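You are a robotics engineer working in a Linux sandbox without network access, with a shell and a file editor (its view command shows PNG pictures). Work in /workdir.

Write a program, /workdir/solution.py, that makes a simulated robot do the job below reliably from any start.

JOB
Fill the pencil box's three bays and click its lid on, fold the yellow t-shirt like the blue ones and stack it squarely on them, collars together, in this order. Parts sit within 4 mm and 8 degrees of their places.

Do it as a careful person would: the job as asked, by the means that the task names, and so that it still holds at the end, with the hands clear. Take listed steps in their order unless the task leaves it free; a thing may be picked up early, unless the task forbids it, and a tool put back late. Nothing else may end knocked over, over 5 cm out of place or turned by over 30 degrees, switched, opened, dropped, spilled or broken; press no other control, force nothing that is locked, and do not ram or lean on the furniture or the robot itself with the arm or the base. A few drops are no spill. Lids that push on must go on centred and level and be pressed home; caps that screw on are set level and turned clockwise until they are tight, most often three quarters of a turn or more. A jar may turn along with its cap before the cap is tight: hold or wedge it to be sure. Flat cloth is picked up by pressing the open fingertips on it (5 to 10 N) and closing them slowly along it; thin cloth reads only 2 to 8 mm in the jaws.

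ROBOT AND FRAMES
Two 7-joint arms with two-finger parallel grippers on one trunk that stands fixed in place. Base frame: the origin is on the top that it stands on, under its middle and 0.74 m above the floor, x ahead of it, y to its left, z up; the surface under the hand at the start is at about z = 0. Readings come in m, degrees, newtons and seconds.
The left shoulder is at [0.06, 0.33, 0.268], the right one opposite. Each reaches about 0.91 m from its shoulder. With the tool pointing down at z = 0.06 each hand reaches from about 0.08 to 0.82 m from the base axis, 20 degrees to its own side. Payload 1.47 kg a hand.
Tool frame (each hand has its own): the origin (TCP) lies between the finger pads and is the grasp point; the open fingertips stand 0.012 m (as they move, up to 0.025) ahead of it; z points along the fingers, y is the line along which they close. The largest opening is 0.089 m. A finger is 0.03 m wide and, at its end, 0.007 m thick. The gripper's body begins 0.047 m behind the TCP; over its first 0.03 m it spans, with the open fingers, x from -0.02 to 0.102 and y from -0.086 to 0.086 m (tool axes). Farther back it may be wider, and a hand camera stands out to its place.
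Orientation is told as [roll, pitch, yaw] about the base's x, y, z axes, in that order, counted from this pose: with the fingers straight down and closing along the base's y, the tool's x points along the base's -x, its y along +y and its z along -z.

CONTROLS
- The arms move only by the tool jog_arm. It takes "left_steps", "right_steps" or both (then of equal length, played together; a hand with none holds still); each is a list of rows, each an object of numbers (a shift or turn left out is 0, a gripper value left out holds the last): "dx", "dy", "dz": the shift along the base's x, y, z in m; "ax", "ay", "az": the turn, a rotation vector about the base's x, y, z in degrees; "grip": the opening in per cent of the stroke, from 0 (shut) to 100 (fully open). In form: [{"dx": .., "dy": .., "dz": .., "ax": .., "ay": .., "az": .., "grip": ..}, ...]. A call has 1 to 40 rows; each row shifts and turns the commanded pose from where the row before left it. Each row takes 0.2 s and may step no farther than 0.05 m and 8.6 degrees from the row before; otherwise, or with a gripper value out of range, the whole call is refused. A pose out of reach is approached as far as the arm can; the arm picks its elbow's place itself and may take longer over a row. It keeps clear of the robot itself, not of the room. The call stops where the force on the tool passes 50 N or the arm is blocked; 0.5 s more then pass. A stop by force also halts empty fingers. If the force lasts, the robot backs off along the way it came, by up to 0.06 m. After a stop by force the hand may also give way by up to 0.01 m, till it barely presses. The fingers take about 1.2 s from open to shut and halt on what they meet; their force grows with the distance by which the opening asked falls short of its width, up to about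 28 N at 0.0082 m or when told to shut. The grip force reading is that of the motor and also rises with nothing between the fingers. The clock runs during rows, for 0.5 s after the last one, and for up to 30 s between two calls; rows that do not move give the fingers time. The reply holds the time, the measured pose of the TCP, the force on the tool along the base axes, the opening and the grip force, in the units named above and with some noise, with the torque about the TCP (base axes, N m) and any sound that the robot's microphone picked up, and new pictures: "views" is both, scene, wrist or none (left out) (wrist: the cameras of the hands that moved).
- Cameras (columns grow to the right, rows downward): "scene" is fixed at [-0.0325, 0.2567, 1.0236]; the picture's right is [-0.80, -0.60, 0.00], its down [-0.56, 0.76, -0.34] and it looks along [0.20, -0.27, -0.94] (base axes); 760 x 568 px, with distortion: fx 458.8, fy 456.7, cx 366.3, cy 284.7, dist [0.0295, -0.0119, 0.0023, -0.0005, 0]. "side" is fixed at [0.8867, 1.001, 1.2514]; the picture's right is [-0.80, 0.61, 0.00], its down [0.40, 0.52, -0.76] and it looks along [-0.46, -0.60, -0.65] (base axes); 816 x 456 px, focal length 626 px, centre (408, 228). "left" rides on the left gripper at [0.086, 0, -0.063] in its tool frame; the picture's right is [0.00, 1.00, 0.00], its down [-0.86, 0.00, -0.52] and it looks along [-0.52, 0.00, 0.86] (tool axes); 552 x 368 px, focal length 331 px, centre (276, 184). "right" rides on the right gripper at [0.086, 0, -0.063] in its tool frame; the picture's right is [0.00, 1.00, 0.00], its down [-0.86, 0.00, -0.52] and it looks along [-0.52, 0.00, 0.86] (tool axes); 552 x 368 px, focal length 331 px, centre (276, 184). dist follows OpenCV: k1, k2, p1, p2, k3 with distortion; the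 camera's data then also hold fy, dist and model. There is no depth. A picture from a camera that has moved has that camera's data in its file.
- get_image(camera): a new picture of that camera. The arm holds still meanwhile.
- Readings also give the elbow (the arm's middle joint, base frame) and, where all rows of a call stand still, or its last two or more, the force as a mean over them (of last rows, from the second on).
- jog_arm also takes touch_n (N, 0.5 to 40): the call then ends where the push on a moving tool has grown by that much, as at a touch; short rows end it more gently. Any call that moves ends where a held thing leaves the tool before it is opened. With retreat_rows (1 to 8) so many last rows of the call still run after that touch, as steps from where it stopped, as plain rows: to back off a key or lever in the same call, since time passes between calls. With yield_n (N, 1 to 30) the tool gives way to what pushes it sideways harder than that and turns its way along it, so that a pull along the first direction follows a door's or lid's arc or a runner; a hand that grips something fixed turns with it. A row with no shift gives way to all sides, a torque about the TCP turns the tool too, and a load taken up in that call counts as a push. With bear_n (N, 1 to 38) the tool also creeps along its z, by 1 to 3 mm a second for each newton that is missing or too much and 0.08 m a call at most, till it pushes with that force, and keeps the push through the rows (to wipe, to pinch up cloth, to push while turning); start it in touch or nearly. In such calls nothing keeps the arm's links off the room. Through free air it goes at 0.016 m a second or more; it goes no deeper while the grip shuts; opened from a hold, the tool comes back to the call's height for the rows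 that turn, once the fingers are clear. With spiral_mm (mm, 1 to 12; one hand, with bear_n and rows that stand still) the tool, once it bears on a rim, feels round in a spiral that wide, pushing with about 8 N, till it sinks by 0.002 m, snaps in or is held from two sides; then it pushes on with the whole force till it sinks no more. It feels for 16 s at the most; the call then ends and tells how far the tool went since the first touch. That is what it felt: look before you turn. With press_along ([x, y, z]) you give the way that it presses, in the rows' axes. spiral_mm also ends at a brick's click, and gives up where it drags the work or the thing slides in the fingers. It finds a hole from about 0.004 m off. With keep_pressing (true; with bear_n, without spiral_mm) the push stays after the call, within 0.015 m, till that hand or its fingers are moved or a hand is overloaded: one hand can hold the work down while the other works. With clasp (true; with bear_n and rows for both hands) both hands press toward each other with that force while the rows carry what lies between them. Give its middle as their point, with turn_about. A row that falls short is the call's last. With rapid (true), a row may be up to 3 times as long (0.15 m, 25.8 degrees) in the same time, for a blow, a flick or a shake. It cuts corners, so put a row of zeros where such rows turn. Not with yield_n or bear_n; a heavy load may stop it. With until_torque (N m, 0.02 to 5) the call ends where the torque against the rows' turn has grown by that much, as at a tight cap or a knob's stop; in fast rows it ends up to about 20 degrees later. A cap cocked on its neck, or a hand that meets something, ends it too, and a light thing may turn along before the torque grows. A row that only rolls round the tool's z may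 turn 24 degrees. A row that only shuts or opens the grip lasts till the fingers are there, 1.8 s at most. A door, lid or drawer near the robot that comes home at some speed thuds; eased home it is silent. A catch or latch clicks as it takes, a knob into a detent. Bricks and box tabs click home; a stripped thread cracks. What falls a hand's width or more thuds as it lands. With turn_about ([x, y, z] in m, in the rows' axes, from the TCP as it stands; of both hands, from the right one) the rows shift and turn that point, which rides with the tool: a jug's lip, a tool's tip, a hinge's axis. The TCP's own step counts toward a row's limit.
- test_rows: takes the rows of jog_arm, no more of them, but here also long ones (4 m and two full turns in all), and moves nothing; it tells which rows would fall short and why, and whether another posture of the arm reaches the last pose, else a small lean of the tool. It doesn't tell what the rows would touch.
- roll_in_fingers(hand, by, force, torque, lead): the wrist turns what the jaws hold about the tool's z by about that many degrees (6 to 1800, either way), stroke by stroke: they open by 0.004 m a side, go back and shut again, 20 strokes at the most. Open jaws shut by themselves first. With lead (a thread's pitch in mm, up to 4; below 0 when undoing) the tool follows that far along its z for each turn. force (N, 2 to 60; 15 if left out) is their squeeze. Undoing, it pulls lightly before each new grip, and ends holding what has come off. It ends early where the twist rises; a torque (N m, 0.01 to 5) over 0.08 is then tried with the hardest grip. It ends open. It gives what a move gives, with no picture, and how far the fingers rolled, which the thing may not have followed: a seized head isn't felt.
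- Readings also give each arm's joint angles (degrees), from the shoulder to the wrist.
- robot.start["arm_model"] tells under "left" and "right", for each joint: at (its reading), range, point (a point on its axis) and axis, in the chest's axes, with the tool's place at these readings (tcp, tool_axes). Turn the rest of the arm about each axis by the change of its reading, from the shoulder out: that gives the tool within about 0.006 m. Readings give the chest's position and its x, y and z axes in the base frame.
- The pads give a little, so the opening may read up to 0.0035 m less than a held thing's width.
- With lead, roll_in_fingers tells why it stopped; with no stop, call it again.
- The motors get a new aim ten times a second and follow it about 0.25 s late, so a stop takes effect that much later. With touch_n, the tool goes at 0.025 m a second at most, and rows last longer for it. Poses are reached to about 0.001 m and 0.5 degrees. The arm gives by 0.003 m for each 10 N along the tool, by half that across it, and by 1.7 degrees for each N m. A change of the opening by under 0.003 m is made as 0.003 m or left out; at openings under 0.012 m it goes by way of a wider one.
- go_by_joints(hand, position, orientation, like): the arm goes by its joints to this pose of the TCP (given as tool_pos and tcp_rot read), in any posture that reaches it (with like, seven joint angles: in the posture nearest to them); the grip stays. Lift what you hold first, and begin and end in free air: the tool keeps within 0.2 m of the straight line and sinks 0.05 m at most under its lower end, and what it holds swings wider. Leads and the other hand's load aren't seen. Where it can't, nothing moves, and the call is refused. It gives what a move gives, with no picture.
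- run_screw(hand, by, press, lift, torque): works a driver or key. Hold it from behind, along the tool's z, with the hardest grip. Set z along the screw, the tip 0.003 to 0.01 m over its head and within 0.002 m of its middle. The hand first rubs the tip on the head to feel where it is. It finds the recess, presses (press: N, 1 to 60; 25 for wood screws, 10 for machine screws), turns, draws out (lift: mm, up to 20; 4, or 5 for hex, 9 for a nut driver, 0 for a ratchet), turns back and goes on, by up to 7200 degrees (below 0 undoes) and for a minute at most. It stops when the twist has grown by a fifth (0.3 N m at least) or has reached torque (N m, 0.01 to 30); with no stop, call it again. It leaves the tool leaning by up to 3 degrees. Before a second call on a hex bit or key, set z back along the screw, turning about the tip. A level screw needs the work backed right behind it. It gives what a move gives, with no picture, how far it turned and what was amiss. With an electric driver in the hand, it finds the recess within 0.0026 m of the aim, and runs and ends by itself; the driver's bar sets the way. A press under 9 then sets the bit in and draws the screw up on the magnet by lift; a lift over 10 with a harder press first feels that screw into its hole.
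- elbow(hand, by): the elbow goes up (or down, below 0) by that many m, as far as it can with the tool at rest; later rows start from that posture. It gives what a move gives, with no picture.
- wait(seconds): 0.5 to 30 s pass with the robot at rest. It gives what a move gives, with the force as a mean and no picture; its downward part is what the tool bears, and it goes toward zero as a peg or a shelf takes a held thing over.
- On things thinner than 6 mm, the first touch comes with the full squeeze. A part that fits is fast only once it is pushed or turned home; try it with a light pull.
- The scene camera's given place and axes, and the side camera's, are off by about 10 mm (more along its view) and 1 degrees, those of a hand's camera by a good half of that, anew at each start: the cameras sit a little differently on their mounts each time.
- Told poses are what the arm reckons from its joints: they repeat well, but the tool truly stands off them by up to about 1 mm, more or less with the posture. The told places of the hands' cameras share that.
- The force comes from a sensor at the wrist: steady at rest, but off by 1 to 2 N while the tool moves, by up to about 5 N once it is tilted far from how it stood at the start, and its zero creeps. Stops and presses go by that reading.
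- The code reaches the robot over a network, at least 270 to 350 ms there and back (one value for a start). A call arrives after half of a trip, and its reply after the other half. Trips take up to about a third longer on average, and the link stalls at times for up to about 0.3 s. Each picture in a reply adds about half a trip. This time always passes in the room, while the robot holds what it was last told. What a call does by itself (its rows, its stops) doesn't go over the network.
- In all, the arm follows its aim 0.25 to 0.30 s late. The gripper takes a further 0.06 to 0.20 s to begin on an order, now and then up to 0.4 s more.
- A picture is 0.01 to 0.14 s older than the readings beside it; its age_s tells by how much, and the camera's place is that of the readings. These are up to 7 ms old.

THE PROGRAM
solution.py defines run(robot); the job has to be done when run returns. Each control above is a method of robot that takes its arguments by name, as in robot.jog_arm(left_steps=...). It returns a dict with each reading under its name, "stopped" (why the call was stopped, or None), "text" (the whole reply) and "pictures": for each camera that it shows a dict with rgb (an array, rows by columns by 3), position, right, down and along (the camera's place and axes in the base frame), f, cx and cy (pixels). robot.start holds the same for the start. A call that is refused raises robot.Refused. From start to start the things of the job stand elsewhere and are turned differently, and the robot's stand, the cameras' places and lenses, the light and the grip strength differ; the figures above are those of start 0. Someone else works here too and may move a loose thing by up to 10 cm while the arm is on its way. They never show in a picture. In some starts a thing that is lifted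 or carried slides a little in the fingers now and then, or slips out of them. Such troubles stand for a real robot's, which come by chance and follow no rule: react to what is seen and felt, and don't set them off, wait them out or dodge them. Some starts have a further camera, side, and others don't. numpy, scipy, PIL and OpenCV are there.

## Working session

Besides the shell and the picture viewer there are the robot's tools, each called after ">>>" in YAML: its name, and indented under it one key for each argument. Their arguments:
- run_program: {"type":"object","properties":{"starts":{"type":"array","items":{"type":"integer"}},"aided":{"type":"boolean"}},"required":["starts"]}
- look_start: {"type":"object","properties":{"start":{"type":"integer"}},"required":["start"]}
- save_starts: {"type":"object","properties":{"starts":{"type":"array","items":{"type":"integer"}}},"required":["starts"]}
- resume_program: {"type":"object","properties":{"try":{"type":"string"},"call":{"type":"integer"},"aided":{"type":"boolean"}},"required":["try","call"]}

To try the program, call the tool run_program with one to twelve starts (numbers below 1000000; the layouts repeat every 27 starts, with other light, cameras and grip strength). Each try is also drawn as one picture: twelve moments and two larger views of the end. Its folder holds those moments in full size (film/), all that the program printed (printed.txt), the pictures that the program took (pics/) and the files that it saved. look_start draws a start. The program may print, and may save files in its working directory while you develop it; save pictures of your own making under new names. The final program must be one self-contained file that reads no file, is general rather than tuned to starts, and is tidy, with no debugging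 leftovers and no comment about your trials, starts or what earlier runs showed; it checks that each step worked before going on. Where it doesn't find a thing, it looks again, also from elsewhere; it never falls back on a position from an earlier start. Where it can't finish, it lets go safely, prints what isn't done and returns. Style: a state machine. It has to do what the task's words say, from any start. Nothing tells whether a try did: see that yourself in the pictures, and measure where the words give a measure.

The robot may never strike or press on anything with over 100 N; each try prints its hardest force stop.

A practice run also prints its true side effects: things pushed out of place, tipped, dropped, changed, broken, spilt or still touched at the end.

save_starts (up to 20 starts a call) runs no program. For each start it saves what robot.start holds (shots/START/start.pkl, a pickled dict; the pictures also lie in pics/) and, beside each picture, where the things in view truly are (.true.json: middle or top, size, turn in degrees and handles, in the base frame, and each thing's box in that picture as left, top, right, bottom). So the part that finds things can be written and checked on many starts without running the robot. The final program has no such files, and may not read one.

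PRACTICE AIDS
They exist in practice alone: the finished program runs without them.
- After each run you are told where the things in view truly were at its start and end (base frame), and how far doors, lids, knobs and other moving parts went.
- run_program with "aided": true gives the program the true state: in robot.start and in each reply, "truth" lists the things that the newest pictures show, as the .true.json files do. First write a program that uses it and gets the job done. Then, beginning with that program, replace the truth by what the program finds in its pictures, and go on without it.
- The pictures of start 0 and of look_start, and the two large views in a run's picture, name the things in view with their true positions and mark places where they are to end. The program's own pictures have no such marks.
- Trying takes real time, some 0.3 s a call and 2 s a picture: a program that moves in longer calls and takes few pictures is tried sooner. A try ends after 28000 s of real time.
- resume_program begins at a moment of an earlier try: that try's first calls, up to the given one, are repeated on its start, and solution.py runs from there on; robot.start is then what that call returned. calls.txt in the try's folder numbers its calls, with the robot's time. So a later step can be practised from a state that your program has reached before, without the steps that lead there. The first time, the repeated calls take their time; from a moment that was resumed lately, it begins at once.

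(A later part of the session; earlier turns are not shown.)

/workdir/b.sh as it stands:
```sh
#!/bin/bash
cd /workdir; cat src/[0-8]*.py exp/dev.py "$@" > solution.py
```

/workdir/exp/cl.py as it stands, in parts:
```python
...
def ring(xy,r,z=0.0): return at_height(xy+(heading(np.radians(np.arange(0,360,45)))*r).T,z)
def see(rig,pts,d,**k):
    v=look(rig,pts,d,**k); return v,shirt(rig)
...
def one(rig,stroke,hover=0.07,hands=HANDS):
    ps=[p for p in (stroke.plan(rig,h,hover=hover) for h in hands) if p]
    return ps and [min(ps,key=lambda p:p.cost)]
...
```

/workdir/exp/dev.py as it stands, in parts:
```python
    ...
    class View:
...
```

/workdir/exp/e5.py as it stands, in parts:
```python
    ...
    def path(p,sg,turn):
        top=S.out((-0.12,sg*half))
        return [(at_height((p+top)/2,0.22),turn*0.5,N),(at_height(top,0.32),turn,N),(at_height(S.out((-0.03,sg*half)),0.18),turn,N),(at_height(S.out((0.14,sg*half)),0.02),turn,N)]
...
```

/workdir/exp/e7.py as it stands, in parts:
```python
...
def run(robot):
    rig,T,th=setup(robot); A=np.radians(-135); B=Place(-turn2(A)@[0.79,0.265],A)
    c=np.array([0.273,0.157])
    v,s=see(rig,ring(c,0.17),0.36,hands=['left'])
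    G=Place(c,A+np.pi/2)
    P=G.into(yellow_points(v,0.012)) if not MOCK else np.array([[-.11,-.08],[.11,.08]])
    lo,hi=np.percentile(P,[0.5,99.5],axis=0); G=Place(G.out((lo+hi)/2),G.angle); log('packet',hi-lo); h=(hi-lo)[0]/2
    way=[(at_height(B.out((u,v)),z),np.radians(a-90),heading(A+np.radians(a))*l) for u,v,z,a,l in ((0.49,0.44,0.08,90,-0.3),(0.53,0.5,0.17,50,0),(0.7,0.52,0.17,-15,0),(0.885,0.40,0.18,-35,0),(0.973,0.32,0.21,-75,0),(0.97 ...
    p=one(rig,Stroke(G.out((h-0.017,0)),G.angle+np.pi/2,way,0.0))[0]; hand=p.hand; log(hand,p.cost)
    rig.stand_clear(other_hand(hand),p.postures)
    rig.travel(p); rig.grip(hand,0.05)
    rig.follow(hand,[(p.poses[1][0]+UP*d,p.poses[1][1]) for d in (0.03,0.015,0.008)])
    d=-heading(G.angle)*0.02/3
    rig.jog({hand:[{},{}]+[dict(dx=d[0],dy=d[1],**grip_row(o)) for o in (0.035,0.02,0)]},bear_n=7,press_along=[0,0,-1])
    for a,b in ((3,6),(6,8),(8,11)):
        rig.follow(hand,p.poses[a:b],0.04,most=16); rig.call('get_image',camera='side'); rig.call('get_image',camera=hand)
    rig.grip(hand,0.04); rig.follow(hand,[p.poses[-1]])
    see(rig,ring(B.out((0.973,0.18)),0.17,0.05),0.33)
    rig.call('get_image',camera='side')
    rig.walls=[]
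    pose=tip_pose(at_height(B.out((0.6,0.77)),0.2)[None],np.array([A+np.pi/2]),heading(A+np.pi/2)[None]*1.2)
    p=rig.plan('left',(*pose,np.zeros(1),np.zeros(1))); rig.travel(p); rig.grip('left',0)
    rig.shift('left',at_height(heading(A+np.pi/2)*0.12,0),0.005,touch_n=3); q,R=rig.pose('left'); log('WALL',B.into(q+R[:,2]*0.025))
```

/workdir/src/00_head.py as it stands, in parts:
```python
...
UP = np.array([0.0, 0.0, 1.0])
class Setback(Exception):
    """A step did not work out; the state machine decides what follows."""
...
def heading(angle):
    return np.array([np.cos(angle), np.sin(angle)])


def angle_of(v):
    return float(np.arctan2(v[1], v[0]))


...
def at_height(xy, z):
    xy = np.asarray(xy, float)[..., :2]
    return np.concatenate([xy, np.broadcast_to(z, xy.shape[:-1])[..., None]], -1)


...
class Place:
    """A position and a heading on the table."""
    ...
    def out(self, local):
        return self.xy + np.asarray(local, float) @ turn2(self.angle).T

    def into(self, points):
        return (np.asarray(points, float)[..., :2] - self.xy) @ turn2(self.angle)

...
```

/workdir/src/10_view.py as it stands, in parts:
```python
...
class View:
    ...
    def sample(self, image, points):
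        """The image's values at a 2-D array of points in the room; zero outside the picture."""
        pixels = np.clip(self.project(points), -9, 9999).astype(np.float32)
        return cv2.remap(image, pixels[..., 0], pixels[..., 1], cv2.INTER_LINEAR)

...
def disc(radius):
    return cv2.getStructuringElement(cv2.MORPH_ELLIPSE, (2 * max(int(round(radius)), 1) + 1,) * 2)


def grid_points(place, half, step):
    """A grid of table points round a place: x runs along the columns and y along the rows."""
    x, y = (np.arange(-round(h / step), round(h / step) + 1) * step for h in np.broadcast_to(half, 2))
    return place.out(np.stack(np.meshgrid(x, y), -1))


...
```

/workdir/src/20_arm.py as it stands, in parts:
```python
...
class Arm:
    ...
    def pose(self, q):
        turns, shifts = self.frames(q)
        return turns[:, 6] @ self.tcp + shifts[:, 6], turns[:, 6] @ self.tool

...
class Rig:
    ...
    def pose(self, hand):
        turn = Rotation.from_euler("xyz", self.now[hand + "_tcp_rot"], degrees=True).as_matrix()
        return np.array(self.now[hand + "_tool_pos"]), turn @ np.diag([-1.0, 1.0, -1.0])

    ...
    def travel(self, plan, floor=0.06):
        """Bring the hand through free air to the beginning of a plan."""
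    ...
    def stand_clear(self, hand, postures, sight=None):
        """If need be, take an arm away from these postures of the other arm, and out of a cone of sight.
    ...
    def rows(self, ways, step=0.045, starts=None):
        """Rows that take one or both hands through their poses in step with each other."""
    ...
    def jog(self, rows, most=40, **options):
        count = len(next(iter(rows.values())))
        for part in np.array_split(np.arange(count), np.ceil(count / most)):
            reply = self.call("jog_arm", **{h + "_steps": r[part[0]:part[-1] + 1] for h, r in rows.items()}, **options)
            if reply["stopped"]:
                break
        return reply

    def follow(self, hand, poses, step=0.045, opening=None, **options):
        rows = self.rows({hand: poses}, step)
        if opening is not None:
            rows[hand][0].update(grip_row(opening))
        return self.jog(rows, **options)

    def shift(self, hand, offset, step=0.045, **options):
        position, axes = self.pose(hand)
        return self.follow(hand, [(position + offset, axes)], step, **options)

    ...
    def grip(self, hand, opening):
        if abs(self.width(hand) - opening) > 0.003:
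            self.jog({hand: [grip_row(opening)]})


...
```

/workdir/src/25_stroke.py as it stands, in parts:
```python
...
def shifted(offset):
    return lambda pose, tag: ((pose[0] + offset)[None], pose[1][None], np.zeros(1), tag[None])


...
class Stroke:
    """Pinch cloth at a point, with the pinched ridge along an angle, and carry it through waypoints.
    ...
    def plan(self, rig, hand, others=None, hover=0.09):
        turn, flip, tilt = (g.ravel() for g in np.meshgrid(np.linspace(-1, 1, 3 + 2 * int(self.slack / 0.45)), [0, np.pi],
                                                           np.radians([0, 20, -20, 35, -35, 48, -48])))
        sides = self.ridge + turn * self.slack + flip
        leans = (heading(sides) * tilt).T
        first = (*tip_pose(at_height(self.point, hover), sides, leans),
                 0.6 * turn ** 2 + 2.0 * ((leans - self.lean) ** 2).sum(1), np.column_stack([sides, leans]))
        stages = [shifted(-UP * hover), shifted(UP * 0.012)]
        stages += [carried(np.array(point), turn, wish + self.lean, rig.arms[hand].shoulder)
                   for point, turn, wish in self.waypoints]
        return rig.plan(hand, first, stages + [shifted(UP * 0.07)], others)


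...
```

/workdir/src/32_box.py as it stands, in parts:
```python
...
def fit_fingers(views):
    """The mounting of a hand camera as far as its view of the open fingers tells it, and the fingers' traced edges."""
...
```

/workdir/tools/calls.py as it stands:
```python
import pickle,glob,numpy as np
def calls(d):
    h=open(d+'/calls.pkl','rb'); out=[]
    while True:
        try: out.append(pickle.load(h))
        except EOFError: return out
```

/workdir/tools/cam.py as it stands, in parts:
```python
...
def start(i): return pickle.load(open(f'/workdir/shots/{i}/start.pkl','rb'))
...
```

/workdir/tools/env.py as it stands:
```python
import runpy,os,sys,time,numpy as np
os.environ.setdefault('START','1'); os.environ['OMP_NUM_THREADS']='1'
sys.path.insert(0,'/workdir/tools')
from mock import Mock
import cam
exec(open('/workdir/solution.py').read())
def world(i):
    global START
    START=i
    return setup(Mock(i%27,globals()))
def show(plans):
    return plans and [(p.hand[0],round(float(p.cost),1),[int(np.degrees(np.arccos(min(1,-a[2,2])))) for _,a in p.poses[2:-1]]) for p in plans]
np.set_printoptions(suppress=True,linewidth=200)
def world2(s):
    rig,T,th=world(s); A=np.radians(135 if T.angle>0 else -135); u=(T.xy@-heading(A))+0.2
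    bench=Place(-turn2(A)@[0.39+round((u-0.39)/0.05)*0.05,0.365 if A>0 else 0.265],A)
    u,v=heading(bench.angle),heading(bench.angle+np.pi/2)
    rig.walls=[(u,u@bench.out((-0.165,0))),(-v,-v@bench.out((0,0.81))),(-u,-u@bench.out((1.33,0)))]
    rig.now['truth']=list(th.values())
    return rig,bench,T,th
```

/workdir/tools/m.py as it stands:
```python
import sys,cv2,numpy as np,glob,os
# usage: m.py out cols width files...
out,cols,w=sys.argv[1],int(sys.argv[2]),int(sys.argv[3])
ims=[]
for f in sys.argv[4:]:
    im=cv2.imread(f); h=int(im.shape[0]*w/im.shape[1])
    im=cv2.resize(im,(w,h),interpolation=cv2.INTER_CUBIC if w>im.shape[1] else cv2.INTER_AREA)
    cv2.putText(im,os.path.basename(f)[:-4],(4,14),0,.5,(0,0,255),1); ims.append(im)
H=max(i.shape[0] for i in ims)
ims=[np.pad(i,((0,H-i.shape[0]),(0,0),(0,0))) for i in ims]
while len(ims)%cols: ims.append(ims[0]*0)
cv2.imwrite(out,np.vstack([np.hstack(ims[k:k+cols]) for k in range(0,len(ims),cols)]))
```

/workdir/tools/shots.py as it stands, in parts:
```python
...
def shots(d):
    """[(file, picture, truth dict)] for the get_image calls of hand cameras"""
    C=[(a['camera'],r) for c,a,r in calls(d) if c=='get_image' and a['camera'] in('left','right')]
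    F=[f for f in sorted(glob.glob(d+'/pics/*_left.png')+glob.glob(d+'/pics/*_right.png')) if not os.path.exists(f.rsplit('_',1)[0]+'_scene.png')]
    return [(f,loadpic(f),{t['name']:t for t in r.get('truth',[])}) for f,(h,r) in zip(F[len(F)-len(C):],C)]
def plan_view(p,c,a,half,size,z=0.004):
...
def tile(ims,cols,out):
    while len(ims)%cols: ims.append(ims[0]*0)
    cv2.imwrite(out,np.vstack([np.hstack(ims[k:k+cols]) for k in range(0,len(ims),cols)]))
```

View /workdir/view/a.png

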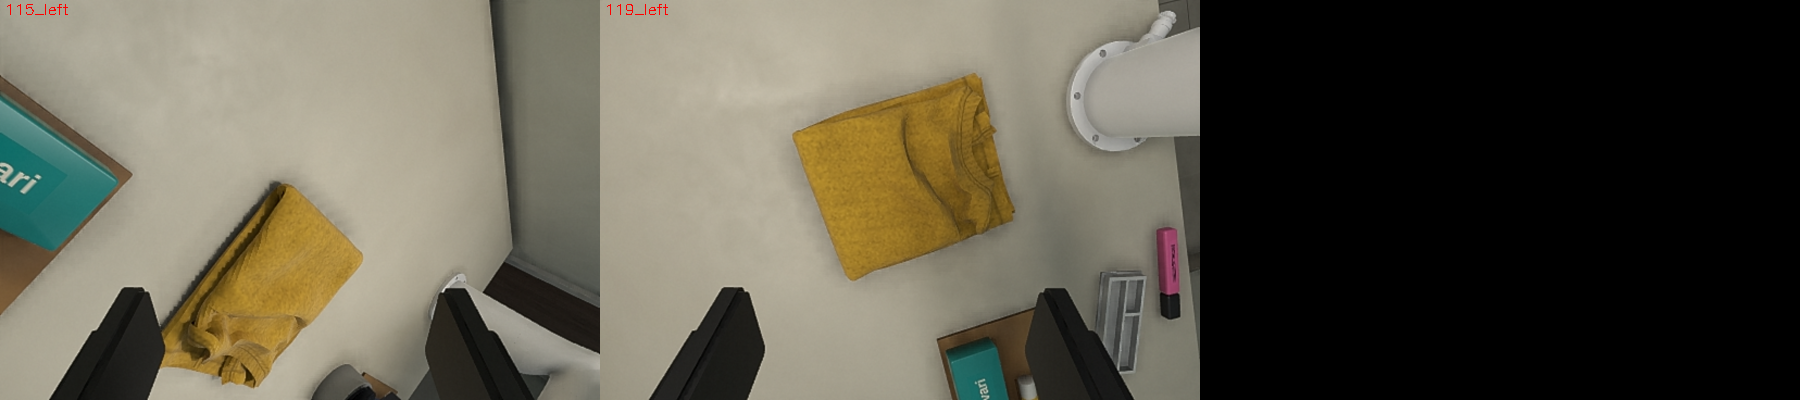

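```bash
cd /workdir && python3 - <<'E'
s=open('exp/e7.py').read()
s=s.replace('''    v,s=see(rig,ring(c,0.17),0.36,hands=['left'])
    G=Place(c,A+np.pi/2)
''','''    to=B.out((0.58,0.5))
    p=one(rig,Stroke(c,A,[(at_height(to,0.012),-np.pi/2,N)],0.0),hands=['right'])[0]
    rig.stand_clear('left',p.postures); rig.travel(p); rig.grip('right',0.088)
    rig.follow('right',[(p.poses[1][0]+UP*d,p.poses[1][1]) for d in (0.03,0.015,0.005)])
    z=rig.pose('right')[0][2]
    rig.jog({'right':[{},{}]+rig.rows({'right':[(at_height(to,z),p.poses[3][1])]})['right']},bear_n=3,press_along=[0,0,-1]); rig.shift('right',UP*0.09)
    c=to
    v,s=see(rig,ring(c,0.17),0.36,hands=['right'])
    G=Place(c,A)
''')
s=s.replace("np.radians(a-90)","np.radians(a)").replace("(0.49,0.44,0.08,90,-0.3),(0.53,0.5,0.17,50,0),(0.7,0.52,0.17,-15,0)","(0.68,0.5,0.08,0,-0.3),(0.70,0.49,0.17,-10,0),(0.78,0.46,0.17,-25,0)")
open('exp/e7.py','w').write(s)
s=open('src/25_stroke.py').read()
s=s.replace("        return rig.plan(hand, first, stages + [shifted(UP * 0.07)], others)","        stages.append(shifted(UP * 0.07))\n        return rig.plan(hand, first, stages, others) or rig.plan(hand, first, stages, others, 30, 20)")
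open('src/25_stroke.py','w').write(s)
E
./b.sh exp/cl.py exp/e7.py && python3 tools/mock.py 26 | grep -v '#' | cut -c1-200 | grep -v shirt; python3 -c "
import pickle; print(pickle.load(open('shots/0/start.pkl','rb'))['arm_model']['right']['range'])"
```

```text
===== 26
packet [0.2178 0.1584]
right 0.623942053471565
WALL [0.59992819 0.89556441]
[[-175.0, 175.0], [-116.0, 118.0], [-175.0, 175.0], [-3.0, 181.0], [-175.0, 175.0], [-95.0, 178.0], [-175.0, 175.0]]
```

>>> resume_program:
  try: "013_start26"
  call: 86
  aided: true

```text
start 26: the program ran to its end; ended at 304 s after 33 calls; force stops 0; side effects: none; picture: runs/015_start26/film.png
truly, at the start (base frame, m): pencil box middle [0.293, 0.501, 0.007], turned -150.0 degrees; flat highlighter middle [0.204, 0.523, 0.008], turned 40.0 degrees; small glue stick middle [0.438, 0.446, 0.016], turned -135.0 degrees; school eraser middle [0.6, 0.401, 0.008], turned 77.0 degrees; pencil box lid middle [0.456, 0.378, 0.019], turned -135.0 degrees; yellow t-shirt middle [0.208, 0.117, 0.032], its own corners (two of the hem, then the upper outer ends) [[0.156, 0.177, 0.001], [0.207, 0.125, 0.001], [0.159, 0.018, 0.001], [0.236, 0.207, 0.001]], the middle of its top edge [0.24, 0.036, 0.005], 20% lying open
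truly, at the end (base frame, m): pencil box middle [0.293, 0.501, 0.007], turned -150.0 degrees; flat highlighter middle [0.204, 0.523, 0.008], turned 40.0 degrees; small glue stick middle [0.438, 0.446, 0.016], turned -135.0 degrees; school eraser middle [0.6, 0.401, 0.008], turned 77.0 degrees; pencil box lid middle [0.456, 0.378, 0.019], turned -135.0 degrees; yellow t-shirt middle [-0.18, -0.058, 0.06], its own corners (two of the hem, then the upper outer ends) [[-0.103, -0.158, 0.053], [-0.073, -0.098, 0.061], [-0.208, -0.108, 0.065], [-0.165, -0.078, 0.064]], the middle of its top edge [-0.082, -0.063, 0.058], 28% lying open; folded t-shirt middle [-0.188, -0.07, 0.037], turned -134.0 degrees; folded t-shirt middle [-0.178, -0.074, 0.016], turned -136.0 degrees; shirt board middle [-0.181, -0.07, 0.003], turned -135.0 degrees
```

```bash
cd /workdir; grep -v go_by runs/015_start26/log.txt | cut -c1-220; rm -f view/a.png; python3 tools/m.py view/a.png 3 600 $(ls runs/015_start26/pics/*.png | tail -9)
```

```text
  #2 jog_arm real 5.8 (12) t=249.1  ('r', [-0.0035, -0.3914, 0.446], [0.5, -0.8, 1.5], 0.0352)  
  #5 jog_arm real 1.4 (19) t=255.6  ('r', [0.2729, 0.1568, 0.0937], [0.4, -0.5, -0.3], 0.0883)  
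  #6 jog_arm real 5.6 (24) t=257.1  ('r', [0.2734, 0.1576, 0.0295], [0.7, -0.1, 0.4], 0.0883)  
  #7 jog_arm real 31.1 (55) t=260.5  ('r', [0.3154, -0.0186, 0.0223], [0.7, 0.8, 2.8], 0.0888)  
  #8 jog_arm real 11.1 (67) t=261.8  ('r', [0.3154, -0.0182, 0.111], [0.8, 0.0, -0.6], 0.0883)  
  #10 jog_arm real 1.0 (71) t=265.0  ('r', [0.3457, 0.0251, 0.3071], [1.0, 0.0, 0.0], 0.0883)  
  #11 get_image real 1.2 (72) t=None   
    shirt {'centre': [0.32, -0.018, 0.013], 'top_z': 0.047, 'own_corners': [[0.409, 0.048, 0.01], [0.367, 0.084, 0.017], [0.362, -0.057, 0.016], [0.33, -0.013, 0.017]], 'lies_open': 0.26, 'neck': [0.362, 0.063, 0.015]}
packet [0.21479239 0.18069471]
right 0.7496274384126953
  #13 jog_arm real 2.3 (81) t=272.9  ('r', [0.255, -0.0796, 0.094], [0.8, -0.1, -0.3], 0.0504)  
  #14 jog_arm real 5.6 (87) t=274.4  ('r', [0.2549, -0.0809, 0.0324], [0.6, -0.1, 1.2], 0.0504)  
  #15 jog_arm real 25.8 (113) t=277.0  ('r', [0.2703, -0.0654, 0.0325], [1.6, -0.9, 8.2], 0.008)  
  #16 jog_arm real 24.5 (137) t=279.5  ('r', [0.1431, -0.133, 0.1896], [0.7, -0.3, -0.9], 0.0072)  
  #17 get_image real 3.5 (141) t=None   
  #18 get_image real 4.4 (145) t=None   
  #19 jog_arm real 23.1 (168) t=283.2  ('r', [-0.0908, -0.1681, 0.2343], [0.7, -0.3, -0.8], 0.0067)  
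  #20 get_image real 3.4 (172) t=None   
  #21 get_image real 4.0 (176) t=None   
  #22 jog_arm real 31.4 (207) t=286.9  ('r', [-0.2553, -0.0022, 0.0877], [1.2, -0.9, 0.9], 0.0067)  
  #23 get_image real 6.5 (213) t=None   
  #24 get_image real 5.9 (219) t=None   
  #25 jog_arm real 18.6 (238) t=289.4  ('r', [-0.2549, -0.0024, 0.0877], [0.9, -0.9, 0.6], 0.04)  
  #26 jog_arm real 8.6 (247) t=290.9  ('r', [-0.2572, -0.003, 0.1574], [0.9, -0.8, 0.3], 0.04)  
  #28 jog_arm real 1.6 (251) t=295.1  ('r', [-0.2659, -0.0596, 0.3169], [0.8, -0.6, 0.4], 0.0888)  
  #29 get_image real 1.3 (252) t=None   
    shirt {'centre': [-0.18, -0.058, 0.06], 'top_z': 0.087, 'own_corners': [[-0.103, -0.158, 0.053], [-0.073, -0.098, 0.061], [-0.208, -0.108, 0.065], [-0.165, -0.078, 0.064]], 'lies_open': 0.28, 'neck': [-0.082, -0.063,
  #30 get_image real 1.4 (254) t=None   
  #32 jog_arm real 2.2 (259) t=301.2  ('l', [0.4791, -0.2099, 0.2204], [1.4, 1.2, 0.9], 0.0)  
  #33 jog_arm real 3.2 (262) t=303.9 stopped in row 9 (left hand): the force on the tool changed by as much as was asked; the c ('l', [0.5031, -0.235, 0.2207], [1.3, 2.0, 1.2], 0.0)  
WALL [0.60047129 0.81020777]
```

View /workdir/view/a.png

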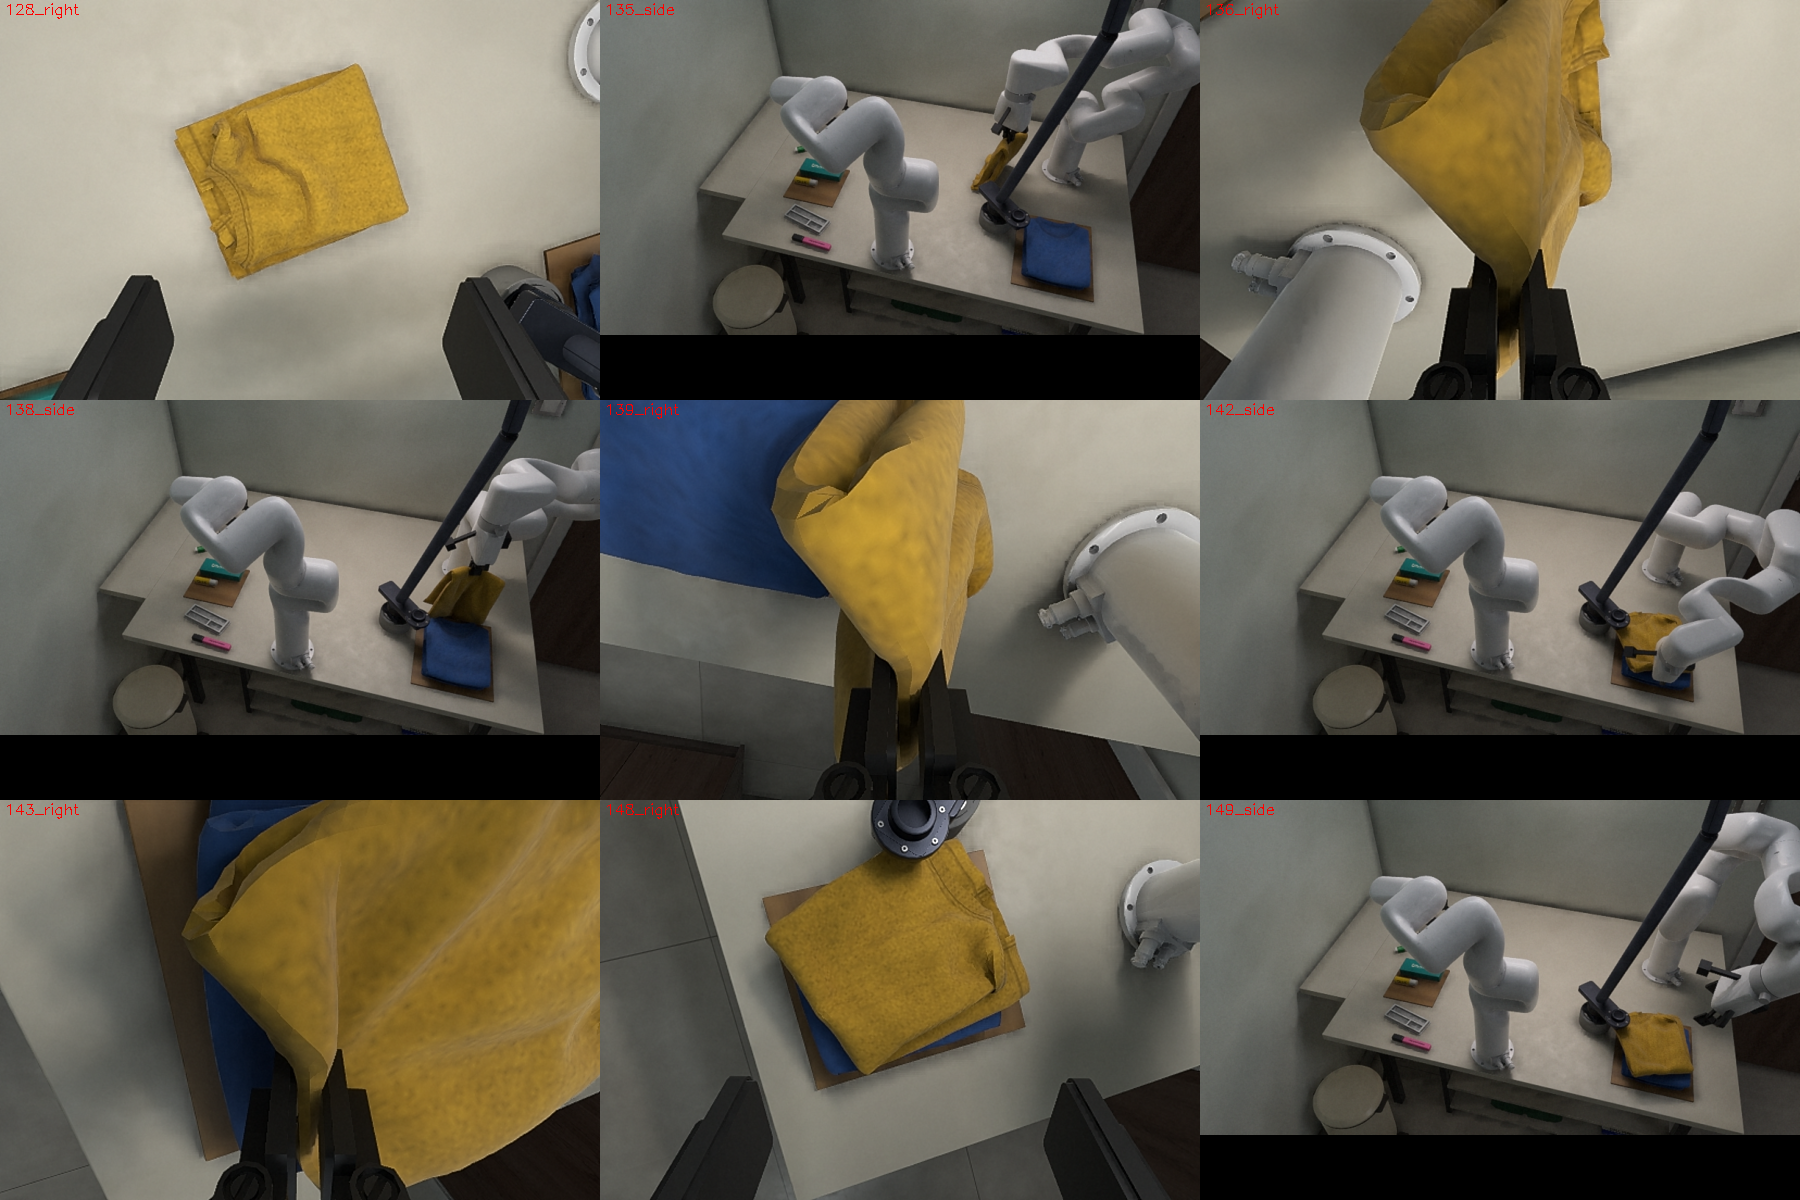

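```bash
cd /workdir && rm -f view/a.png; python3 - <<'E'
import sys; sys.path.insert(0,'tools')
from shots import *
S=shots('runs/015_start26')
ims=[]
for k,z in ((0,0.015),(len(S)-1,0.06)):
    f,p,t=S[k]; s=t['yellow t-shirt']
    im,px=plan_view(p,np.array(s['centre'][:2]),np.radians(-135),0.17,500,z); ims.append(im)
    for c in s['own_corners']+[s['neck']]: cv2.circle(im,px(c),4,(0,0,255),1)
for n,(x,y) in (('135',(520,215)),('138',(770,250)),('149',(720,325))):
    im=cv2.imread(f'runs/015_start26/pics/{n}_side.png'); x=min(x,816-90) if n!='149' else 620
    x={'135':545,'138':700,'149':620}[n]
    ims.append(cv2.resize(im[y-90:y+90,x-90:x+90],(500,500),interpolation=cv2.INTER_CUBIC))
tile(ims,3,'view/a.png')
E
```

```text
(no output)
```

View /workdir/view/a.png

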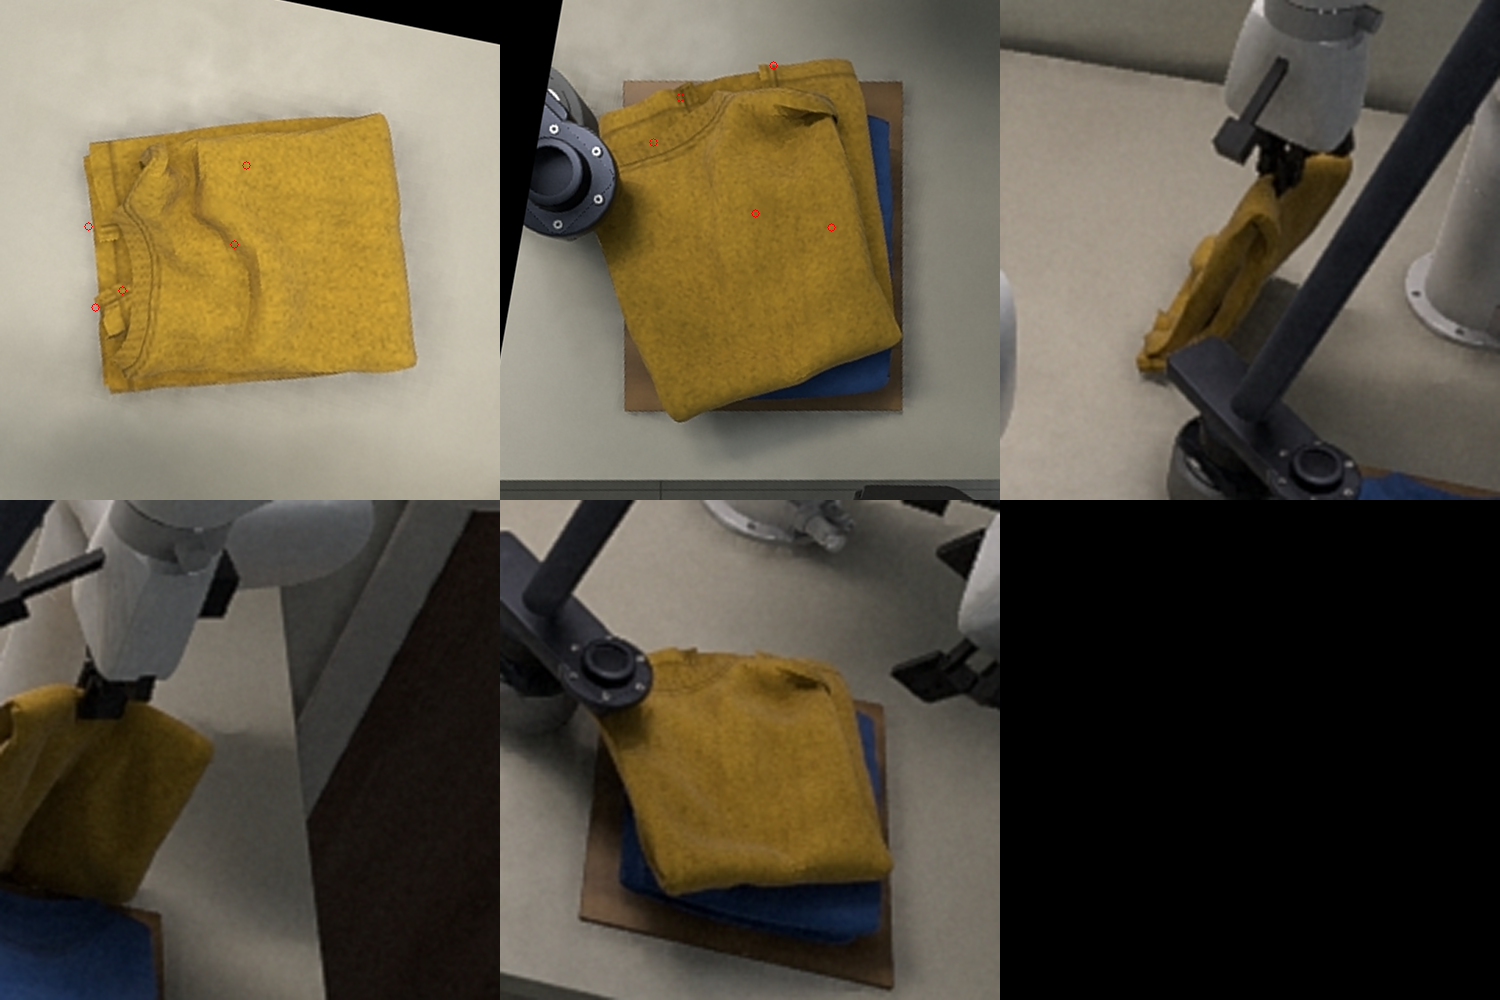

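```bash
cd /workdir && cat > src/50_shape.py <<'E'


# ---------------------------------------------------------------- seeing the shirts

# Half of the yellow shirt lying flat: x runs from the middle of the hem to the collar, y to the side.
HEM, ARMPIT, CUFF_LOW, CUFF, SHOULDER, COLLAR, NAPE = HALF_SHIRT = np.array(
    [(0, 0.157), (0.255, 0.157), (0.243, 0.198), (0.322, 0.254), (0.392, 0.135), (0.437, 0.052), (0.424, 0)])
SHIRT = np.vstack([HALF_SHIRT * [1, -1], HALF_SHIRT[-2::-1]])
PILE_SIZE, PILE_HEIGHT = np.array([0.229, 0.189]), 0.048


class Shape:
    """The outline of the yellow shirt on a level plane, as one picture shows it."""
    STEP = 0.0015

    def __init__(self, view, near, z=0.004):
        grid = grid_points(Place(near, 0), 0.42, self.STEP)
        mask = (view.sample(view.mask("shirt"), at_height(grid, z)) > 0.5).astype(np.uint8)
        mask = cv2.morphologyEx(cv2.morphologyEx(mask, cv2.MORPH_OPEN, disc(2)), cv2.MORPH_CLOSE, disc(3))
        outlines = cv2.findContours(mask, cv2.RETR_EXTERNAL, cv2.CHAIN_APPROX_NONE)[0]
        outline = max(outlines, key=cv2.contourArea, default=None)
        if outline is None or cv2.contourArea(outline) * self.STEP ** 2 < 0.012:
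            raise Setback("the yellow shirt is not in view")
        self.view, self.origin = view, grid[0, 0]
        self.mask = cv2.drawContours(0 * mask, [outline], 0, 1, -1)
        self.points = grid[self.mask > 0]
        self.edge = self.origin + outline[:, 0] * self.STEP
        self.middle, self.area = self.points.mean(0), len(self.points) * self.STEP ** 2

    def covers(self, points):
        cells = np.clip(np.round((points - self.origin) / self.STEP).astype(int), 0, len(self.mask) - 1)
        return self.mask[cells[..., 1], cells[..., 0]] > 0

    def tip(self, frame, direction, near=(0, 0), within=np.inf):
        """The farthest point of the outline along a direction, among those near a point; all in a frame."""
        edge = frame.into(self.edge)
        return edge[np.argmax(edge @ direction - 100 * np.maximum(np.linalg.norm(edge - near, axis=1) - within, 0))]

    def corners(self, radius=0.022):
        """The outline's sharp points, each as a place that is headed into the cloth."""
        rim = heading(np.radians(np.arange(0, 360, 4))).T
        inside = np.mean([self.covers(self.edge[:, None] + rim * radius * f) for f in (0.5, 0.75, 1)], 0)
        share = ndimage.gaussian_filter1d(inside.mean(1), 1, mode="wrap")
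        sharp = (share == ndimage.minimum_filter1d(share, 21, mode="wrap")) & (share < 0.38)
        return [Place(point, angle_of(weights @ rim)) for point, weights in zip(self.edge[sharp], inside[sharp])]
E
./b.sh; cat > /tmp/s.py <<'E'
exec(open('/workdir/tools/env.py').read())
from shots import shots,plan_view,tile
ims=[]
for s in (0,1,2,3,4,5,6,7,8,9,10,15):
    S=shots(f'runs/009_start{s}')
    if len(S)<6: continue
    f,p,t=S[5]; t=t['yellow t-shirt']; c=np.array(t['centre'][:2])
    sh=Shape(View(p),c); im,px=plan_view(p,c,np.radians(135),0.2,400)
    for e in sh.edge[::3]: cv2.circle(im,px(e),0,(255,0,0))
    for k in sh.corners(): cv2.line(im,px(k.xy),px(k.out((0.02,0))),(0,0,255),1)
    for e in t['own_corners']: cv2.circle(im,px(e),3,(0,255,0))
    ims.append(im)
tile(ims,4,'view/a.png')
ims=[]
for r,k in (('008_start26',1),('009_start5',7),('009_start7',8)):
    f,p,t=shots('runs/'+r)[k]; t=t['yellow t-shirt']; c=np.array(t['centre'][:2])
    v=View(p); v=View(p,fit_fingers([v])[0]); sh=Shape(v,c)
    C=np.array(t['own_corners'])[:,:2]; mid=(C[0]+C[1])/2; F=Place(mid,angle_of(np.array(t['neck'][:2])-mid))
    a,b=F.out(sh.tip(F,(-1,1))),F.out(sh.tip(F,(-1,-1))); print(np.linalg.norm(a-b)); n=F.out((sh.tip(F,(1,.2))+sh.tip(F,(1,-.2)))/2); F=Place((a+b)/2,angle_of(n-(a+b)/2))
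    g=grid_points(Place(F.out((0.22,0)),F.angle),0.29,0.001); im=v.sample(p['rgb'],at_height(g,0.004))[:,:,::-1].copy()
    cv2.polylines(im,[np.round((SHIRT-(0.22,0))*1000+290).astype(np.int32)],True,(255,0,0)); ims.append(im); print(sh.area,cv2.contourArea(SHIRT.astype(np.float32)))
tile(ims,3,'view/b.png')
E
rm -f view/a.png view/b.png; python3 /tmp/s.py
```

```text
Traceback (most recent call last):
  File "/tmp/s.py", line 8, in <module>
    sh=Shape(View(p),c); im,px=plan_view(p,c,np.radians(135),0.2,400)
  File "<string>", line 1366, in __init__
Setback: the yellow shirt is not in view
```

View /workdir/view/a.png

```text
The path /workdir/view/a.png does not exist. Please provide a valid path.
```

View /workdir/view/b.png

```text
The path /workdir/view/b.png does not exist. Please provide a valid path.
```

```bash
cd /workdir && cat > /tmp/s0.py <<'E'
exec(open('/workdir/tools/env.py').read())
from shots import shots,plan_view,tile
import glob
for d in sorted(glob.glob('runs/00[89]_start*')):
    try: S=shots(d)
    except Exception as e: continue
    out=[]
    for f,p,t in S[-3:]:
        if 'yellow t-shirt' not in t: continue
        v=View(p); g=at_height(grid_points(Place(t['yellow t-shirt']['centre'],0),0.04,0.002),0.01)
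        hsv=cv2.cvtColor(v.sample(v.balanced,g),cv2.COLOR_RGB2HSV).reshape(-1,3)
        out.append((f[-12:-4],np.percentile(hsv[:,0],[2,50,98]).round().tolist(),np.percentile(hsv[:,1],[2,50]).round(2).tolist()))
    print(d[5:],*out[-2:])
E
python3 /tmp/s0.py; sed -i 's/    sh=Shape(View(p),c); im/    print(s,f); sh=Shape(View(p),c); im/' /tmp/s.py; python3 /tmp/s.py 2>&1 | head
```

```text
008_start107 ('043_left', [42.0, 43.0, 44.0], [0.67, 0.7]) ('057_left', [41.0, 43.0, 44.0], [0.67, 0.7])
008_start134 ('012_left', [43.0, 43.0, 44.0], [0.69, 0.7]) ('030_left', [40.0, 42.0, 43.0], [0.63, 0.71])
008_start161 ('044_left', [41.0, 42.0, 43.0], [0.68, 0.7]) ('054_left', [41.0, 42.0, 43.0], [0.67, 0.71])
008_start188 ('034_left', [43.0, 44.0, 44.0], [0.67, 0.68]) ('056_left', [41.0, 43.0, 44.0], [0.65, 0.69])
008_start215 ('013_left', [41.0, 42.0, 43.0], [0.68, 0.69]) ('027_left', [41.0, 42.0, 43.0], [0.64, 0.69])
008_start242 ('053_left', [42.0, 44.0, 44.0], [0.65, 0.69]) ('070_left', [41.0, 43.0, 44.0], [0.65, 0.7])
008_start26 ('043_left', [42.0, 43.0, 44.0], [0.7, 0.71]) ('061_left', [41.0, 43.0, 44.0], [0.65, 0.7])
008_start269
008_start296 ('014_left', [43.0, 43.0, 44.0], [0.68, 0.69]) ('034_left', [40.0, 42.0, 43.0], [0.61, 0.7])
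008_start323 ('014_left', [42.0, 43.0, 44.0], [0.69, 0.7]) ('028_left', [41.0, 42.0, 43.0], [0.69, 0.71])
008_start53 ('014_left', [42.0, 43.0, 43.0], [0.7, 0.72])
008_start80
009_start0 ('030_left', [40.0, 43.0, 44.0], [0.56, 0.69]) ('041_left', [0.0, 0.0, 0.0], [0.0, 0.0])
009_start1 ('029_left', [40.0, 44.0, 44.0], [0.55, 0.69]) ('043_left', [40.0, 43.0, 44.0], [0.59, 0.69])
009_start10 ('089_left', [42.0, 43.0, 44.0], [0.69, 0.7]) ('101_left', [42.0, 43.0, 44.0], [0.69, 0.7])
009_start15 ('087_left', [41.0, 43.0, 44.0], [0.7, 0.71]) ('098_left', [42.0, 43.0, 44.0], [0.69, 0.71])
009_start2 ('020_left', [41.0, 43.0, 44.0], [0.53, 0.69]) ('032_left', [38.0, 42.0, 44.0], [0.53, 0.67])
009_start3 ('053_left', [42.0, 43.0, 44.0], [0.66, 0.69]) ('074_left', [43.0, 44.0, 44.0], [0.68, 0.7])
009_start4 ('091_left', [41.0, 43.0, 44.0], [0.66, 0.7]) ('115_left', [43.0, 43.0, 44.0], [0.68, 0.7])
009_start5 ('097_left', [42.0, 43.0, 44.0], [0.69, 0.7]) ('107_left', [41.0, 43.0, 44.0], [0.66, 0.7])
009_start6 ('102_left', [42.0, 42.0, 43.0], [0.69, 0.7]) ('113_left', [41.0, 42.0, 43.0], [0.69, 0.7])
009_start7 ('096_left', [41.0, 43.0, 44.0], [0.65, 0.68]) ('107_left', [42.0, 43.0, 44.0], [0.66, 0.69])
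009_start8 ('093_left', [41.0, 42.0, 43.0], [0.67, 0.7]) ('103_left', [41.0, 42.0, 43.0], [0.68, 0.7])
009_start9 ('088_left', [41.0, 42.0, 43.0], [0.69, 0.7]) ('099_left', [42.0, 42.0, 43.0], [0.69, 0.71])
0 runs/009_start0/pics/041_left.png
Traceback (most recent call last):
  File "/tmp/s.py", line 8, in <module>
    print(s,f); sh=Shape(View(p),c); im,px=plan_view(p,c,np.radians(135),0.2,400)
                   ~~~~~^^^^^^^^^^^
  File "<string>", line 1366, in __init__
Setback: the yellow shirt is not in view
```

```bash
cd /workdir && sed -i 's/for s in (0,1,2/for s in (1,2/; s/print(s,f); //' /tmp/s.py; python3 /tmp/s.py; grep -v go_by runs/009_start0/log.txt | tail -22 | cut -c1-200
```

```text
0.3066793928518837
0.14393025 0.14648700286793703
0.30048336060421055
0.11155725 0.14648700286793703
0.31573129398271566
0.105111 0.14648700286793703
plans [('l', 1.4, [20, 20, 0])] pos
   posture off 1.0
  #25 jog_arm real 1.6 (65) t=55.2  ('l', [-0.0084, 0.1528, 0.1474], [-0.4, -0.3, -0.1], 0.0888)
  #26 jog_arm real 14.3 (80) t=58.1  ('l', [-0.0096, 0.1535, 0.0416], [-0.5, -0.1, 0.7], 0.0888)
  #27 jog_arm real 15.6 (95) t=59.1  ('l', [-0.0095, 0.1534, 0.0418], [-0.8, 0.1, 0.6], 0.0888)
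  #28 jog_arm real 28.0 (123) t=61.2  ('l', [-0.1418, 0.1883, 0.0392], [-0.5, -0.1, -0.2], 0.0888)
  #29 jog_arm real 9.1 (132) t=64.3  ('l', [-0.3496, 0.0889, 0.1092], [-0.2, 0.3, -0.2], 0.0888)
  #31 get_image real 0.9 (137) t=None 
    shirt {'centre': [0.004, 0.133, 0.027], 'top_z': 0.094, 'own_corners': [[0.063, 0.194, 0.001], [0.01, 0.136, 0.001], [-0.099, 0.166, 0.001], [0.108, 0.114, 0.001]], 'lies_open': 0.22, 'neck': [-0.
turn -1.8482800761191038
Traceback (most recent call last):
  File "solution.py", line 732, in run
    try: f(robot)
         ~^^^^^^^
  File "solution.py", line 794, in run
    perform(rig,plan_pair(rig,[Stroke(P2,H.angle+0.3+np.pi/2,path(P2,1,turn-0.3),0.9),Stroke(P3,H.angle+0.8+np.pi/2,path(P3,-1,turn-0.8),0.9)],0.13),0.04,'pos',0.001)
    ~~~~~~~^^^^^^^^^^^^^^^^^^^^^^^^^^^^^^^^^^^^^^^^^^^^^^^^^^^^^^^^^^^^^^^^^^^^^^^^^^^^^^^^^^^^^^^^^^^^^^^^^^^^^^^^^^^^^^^^^^^^^^^^^^^^^^^^^^^^^^^^^^^^^^^^^^^^^^^^^^^
  File "solution.py", line 709, in perform
    if not plans or not all(plans): raise Setback('no plan')
                                    ^^^^^^^^^^^^^^^^^^^^^^^^
<run_path>.Setback: no plan
```

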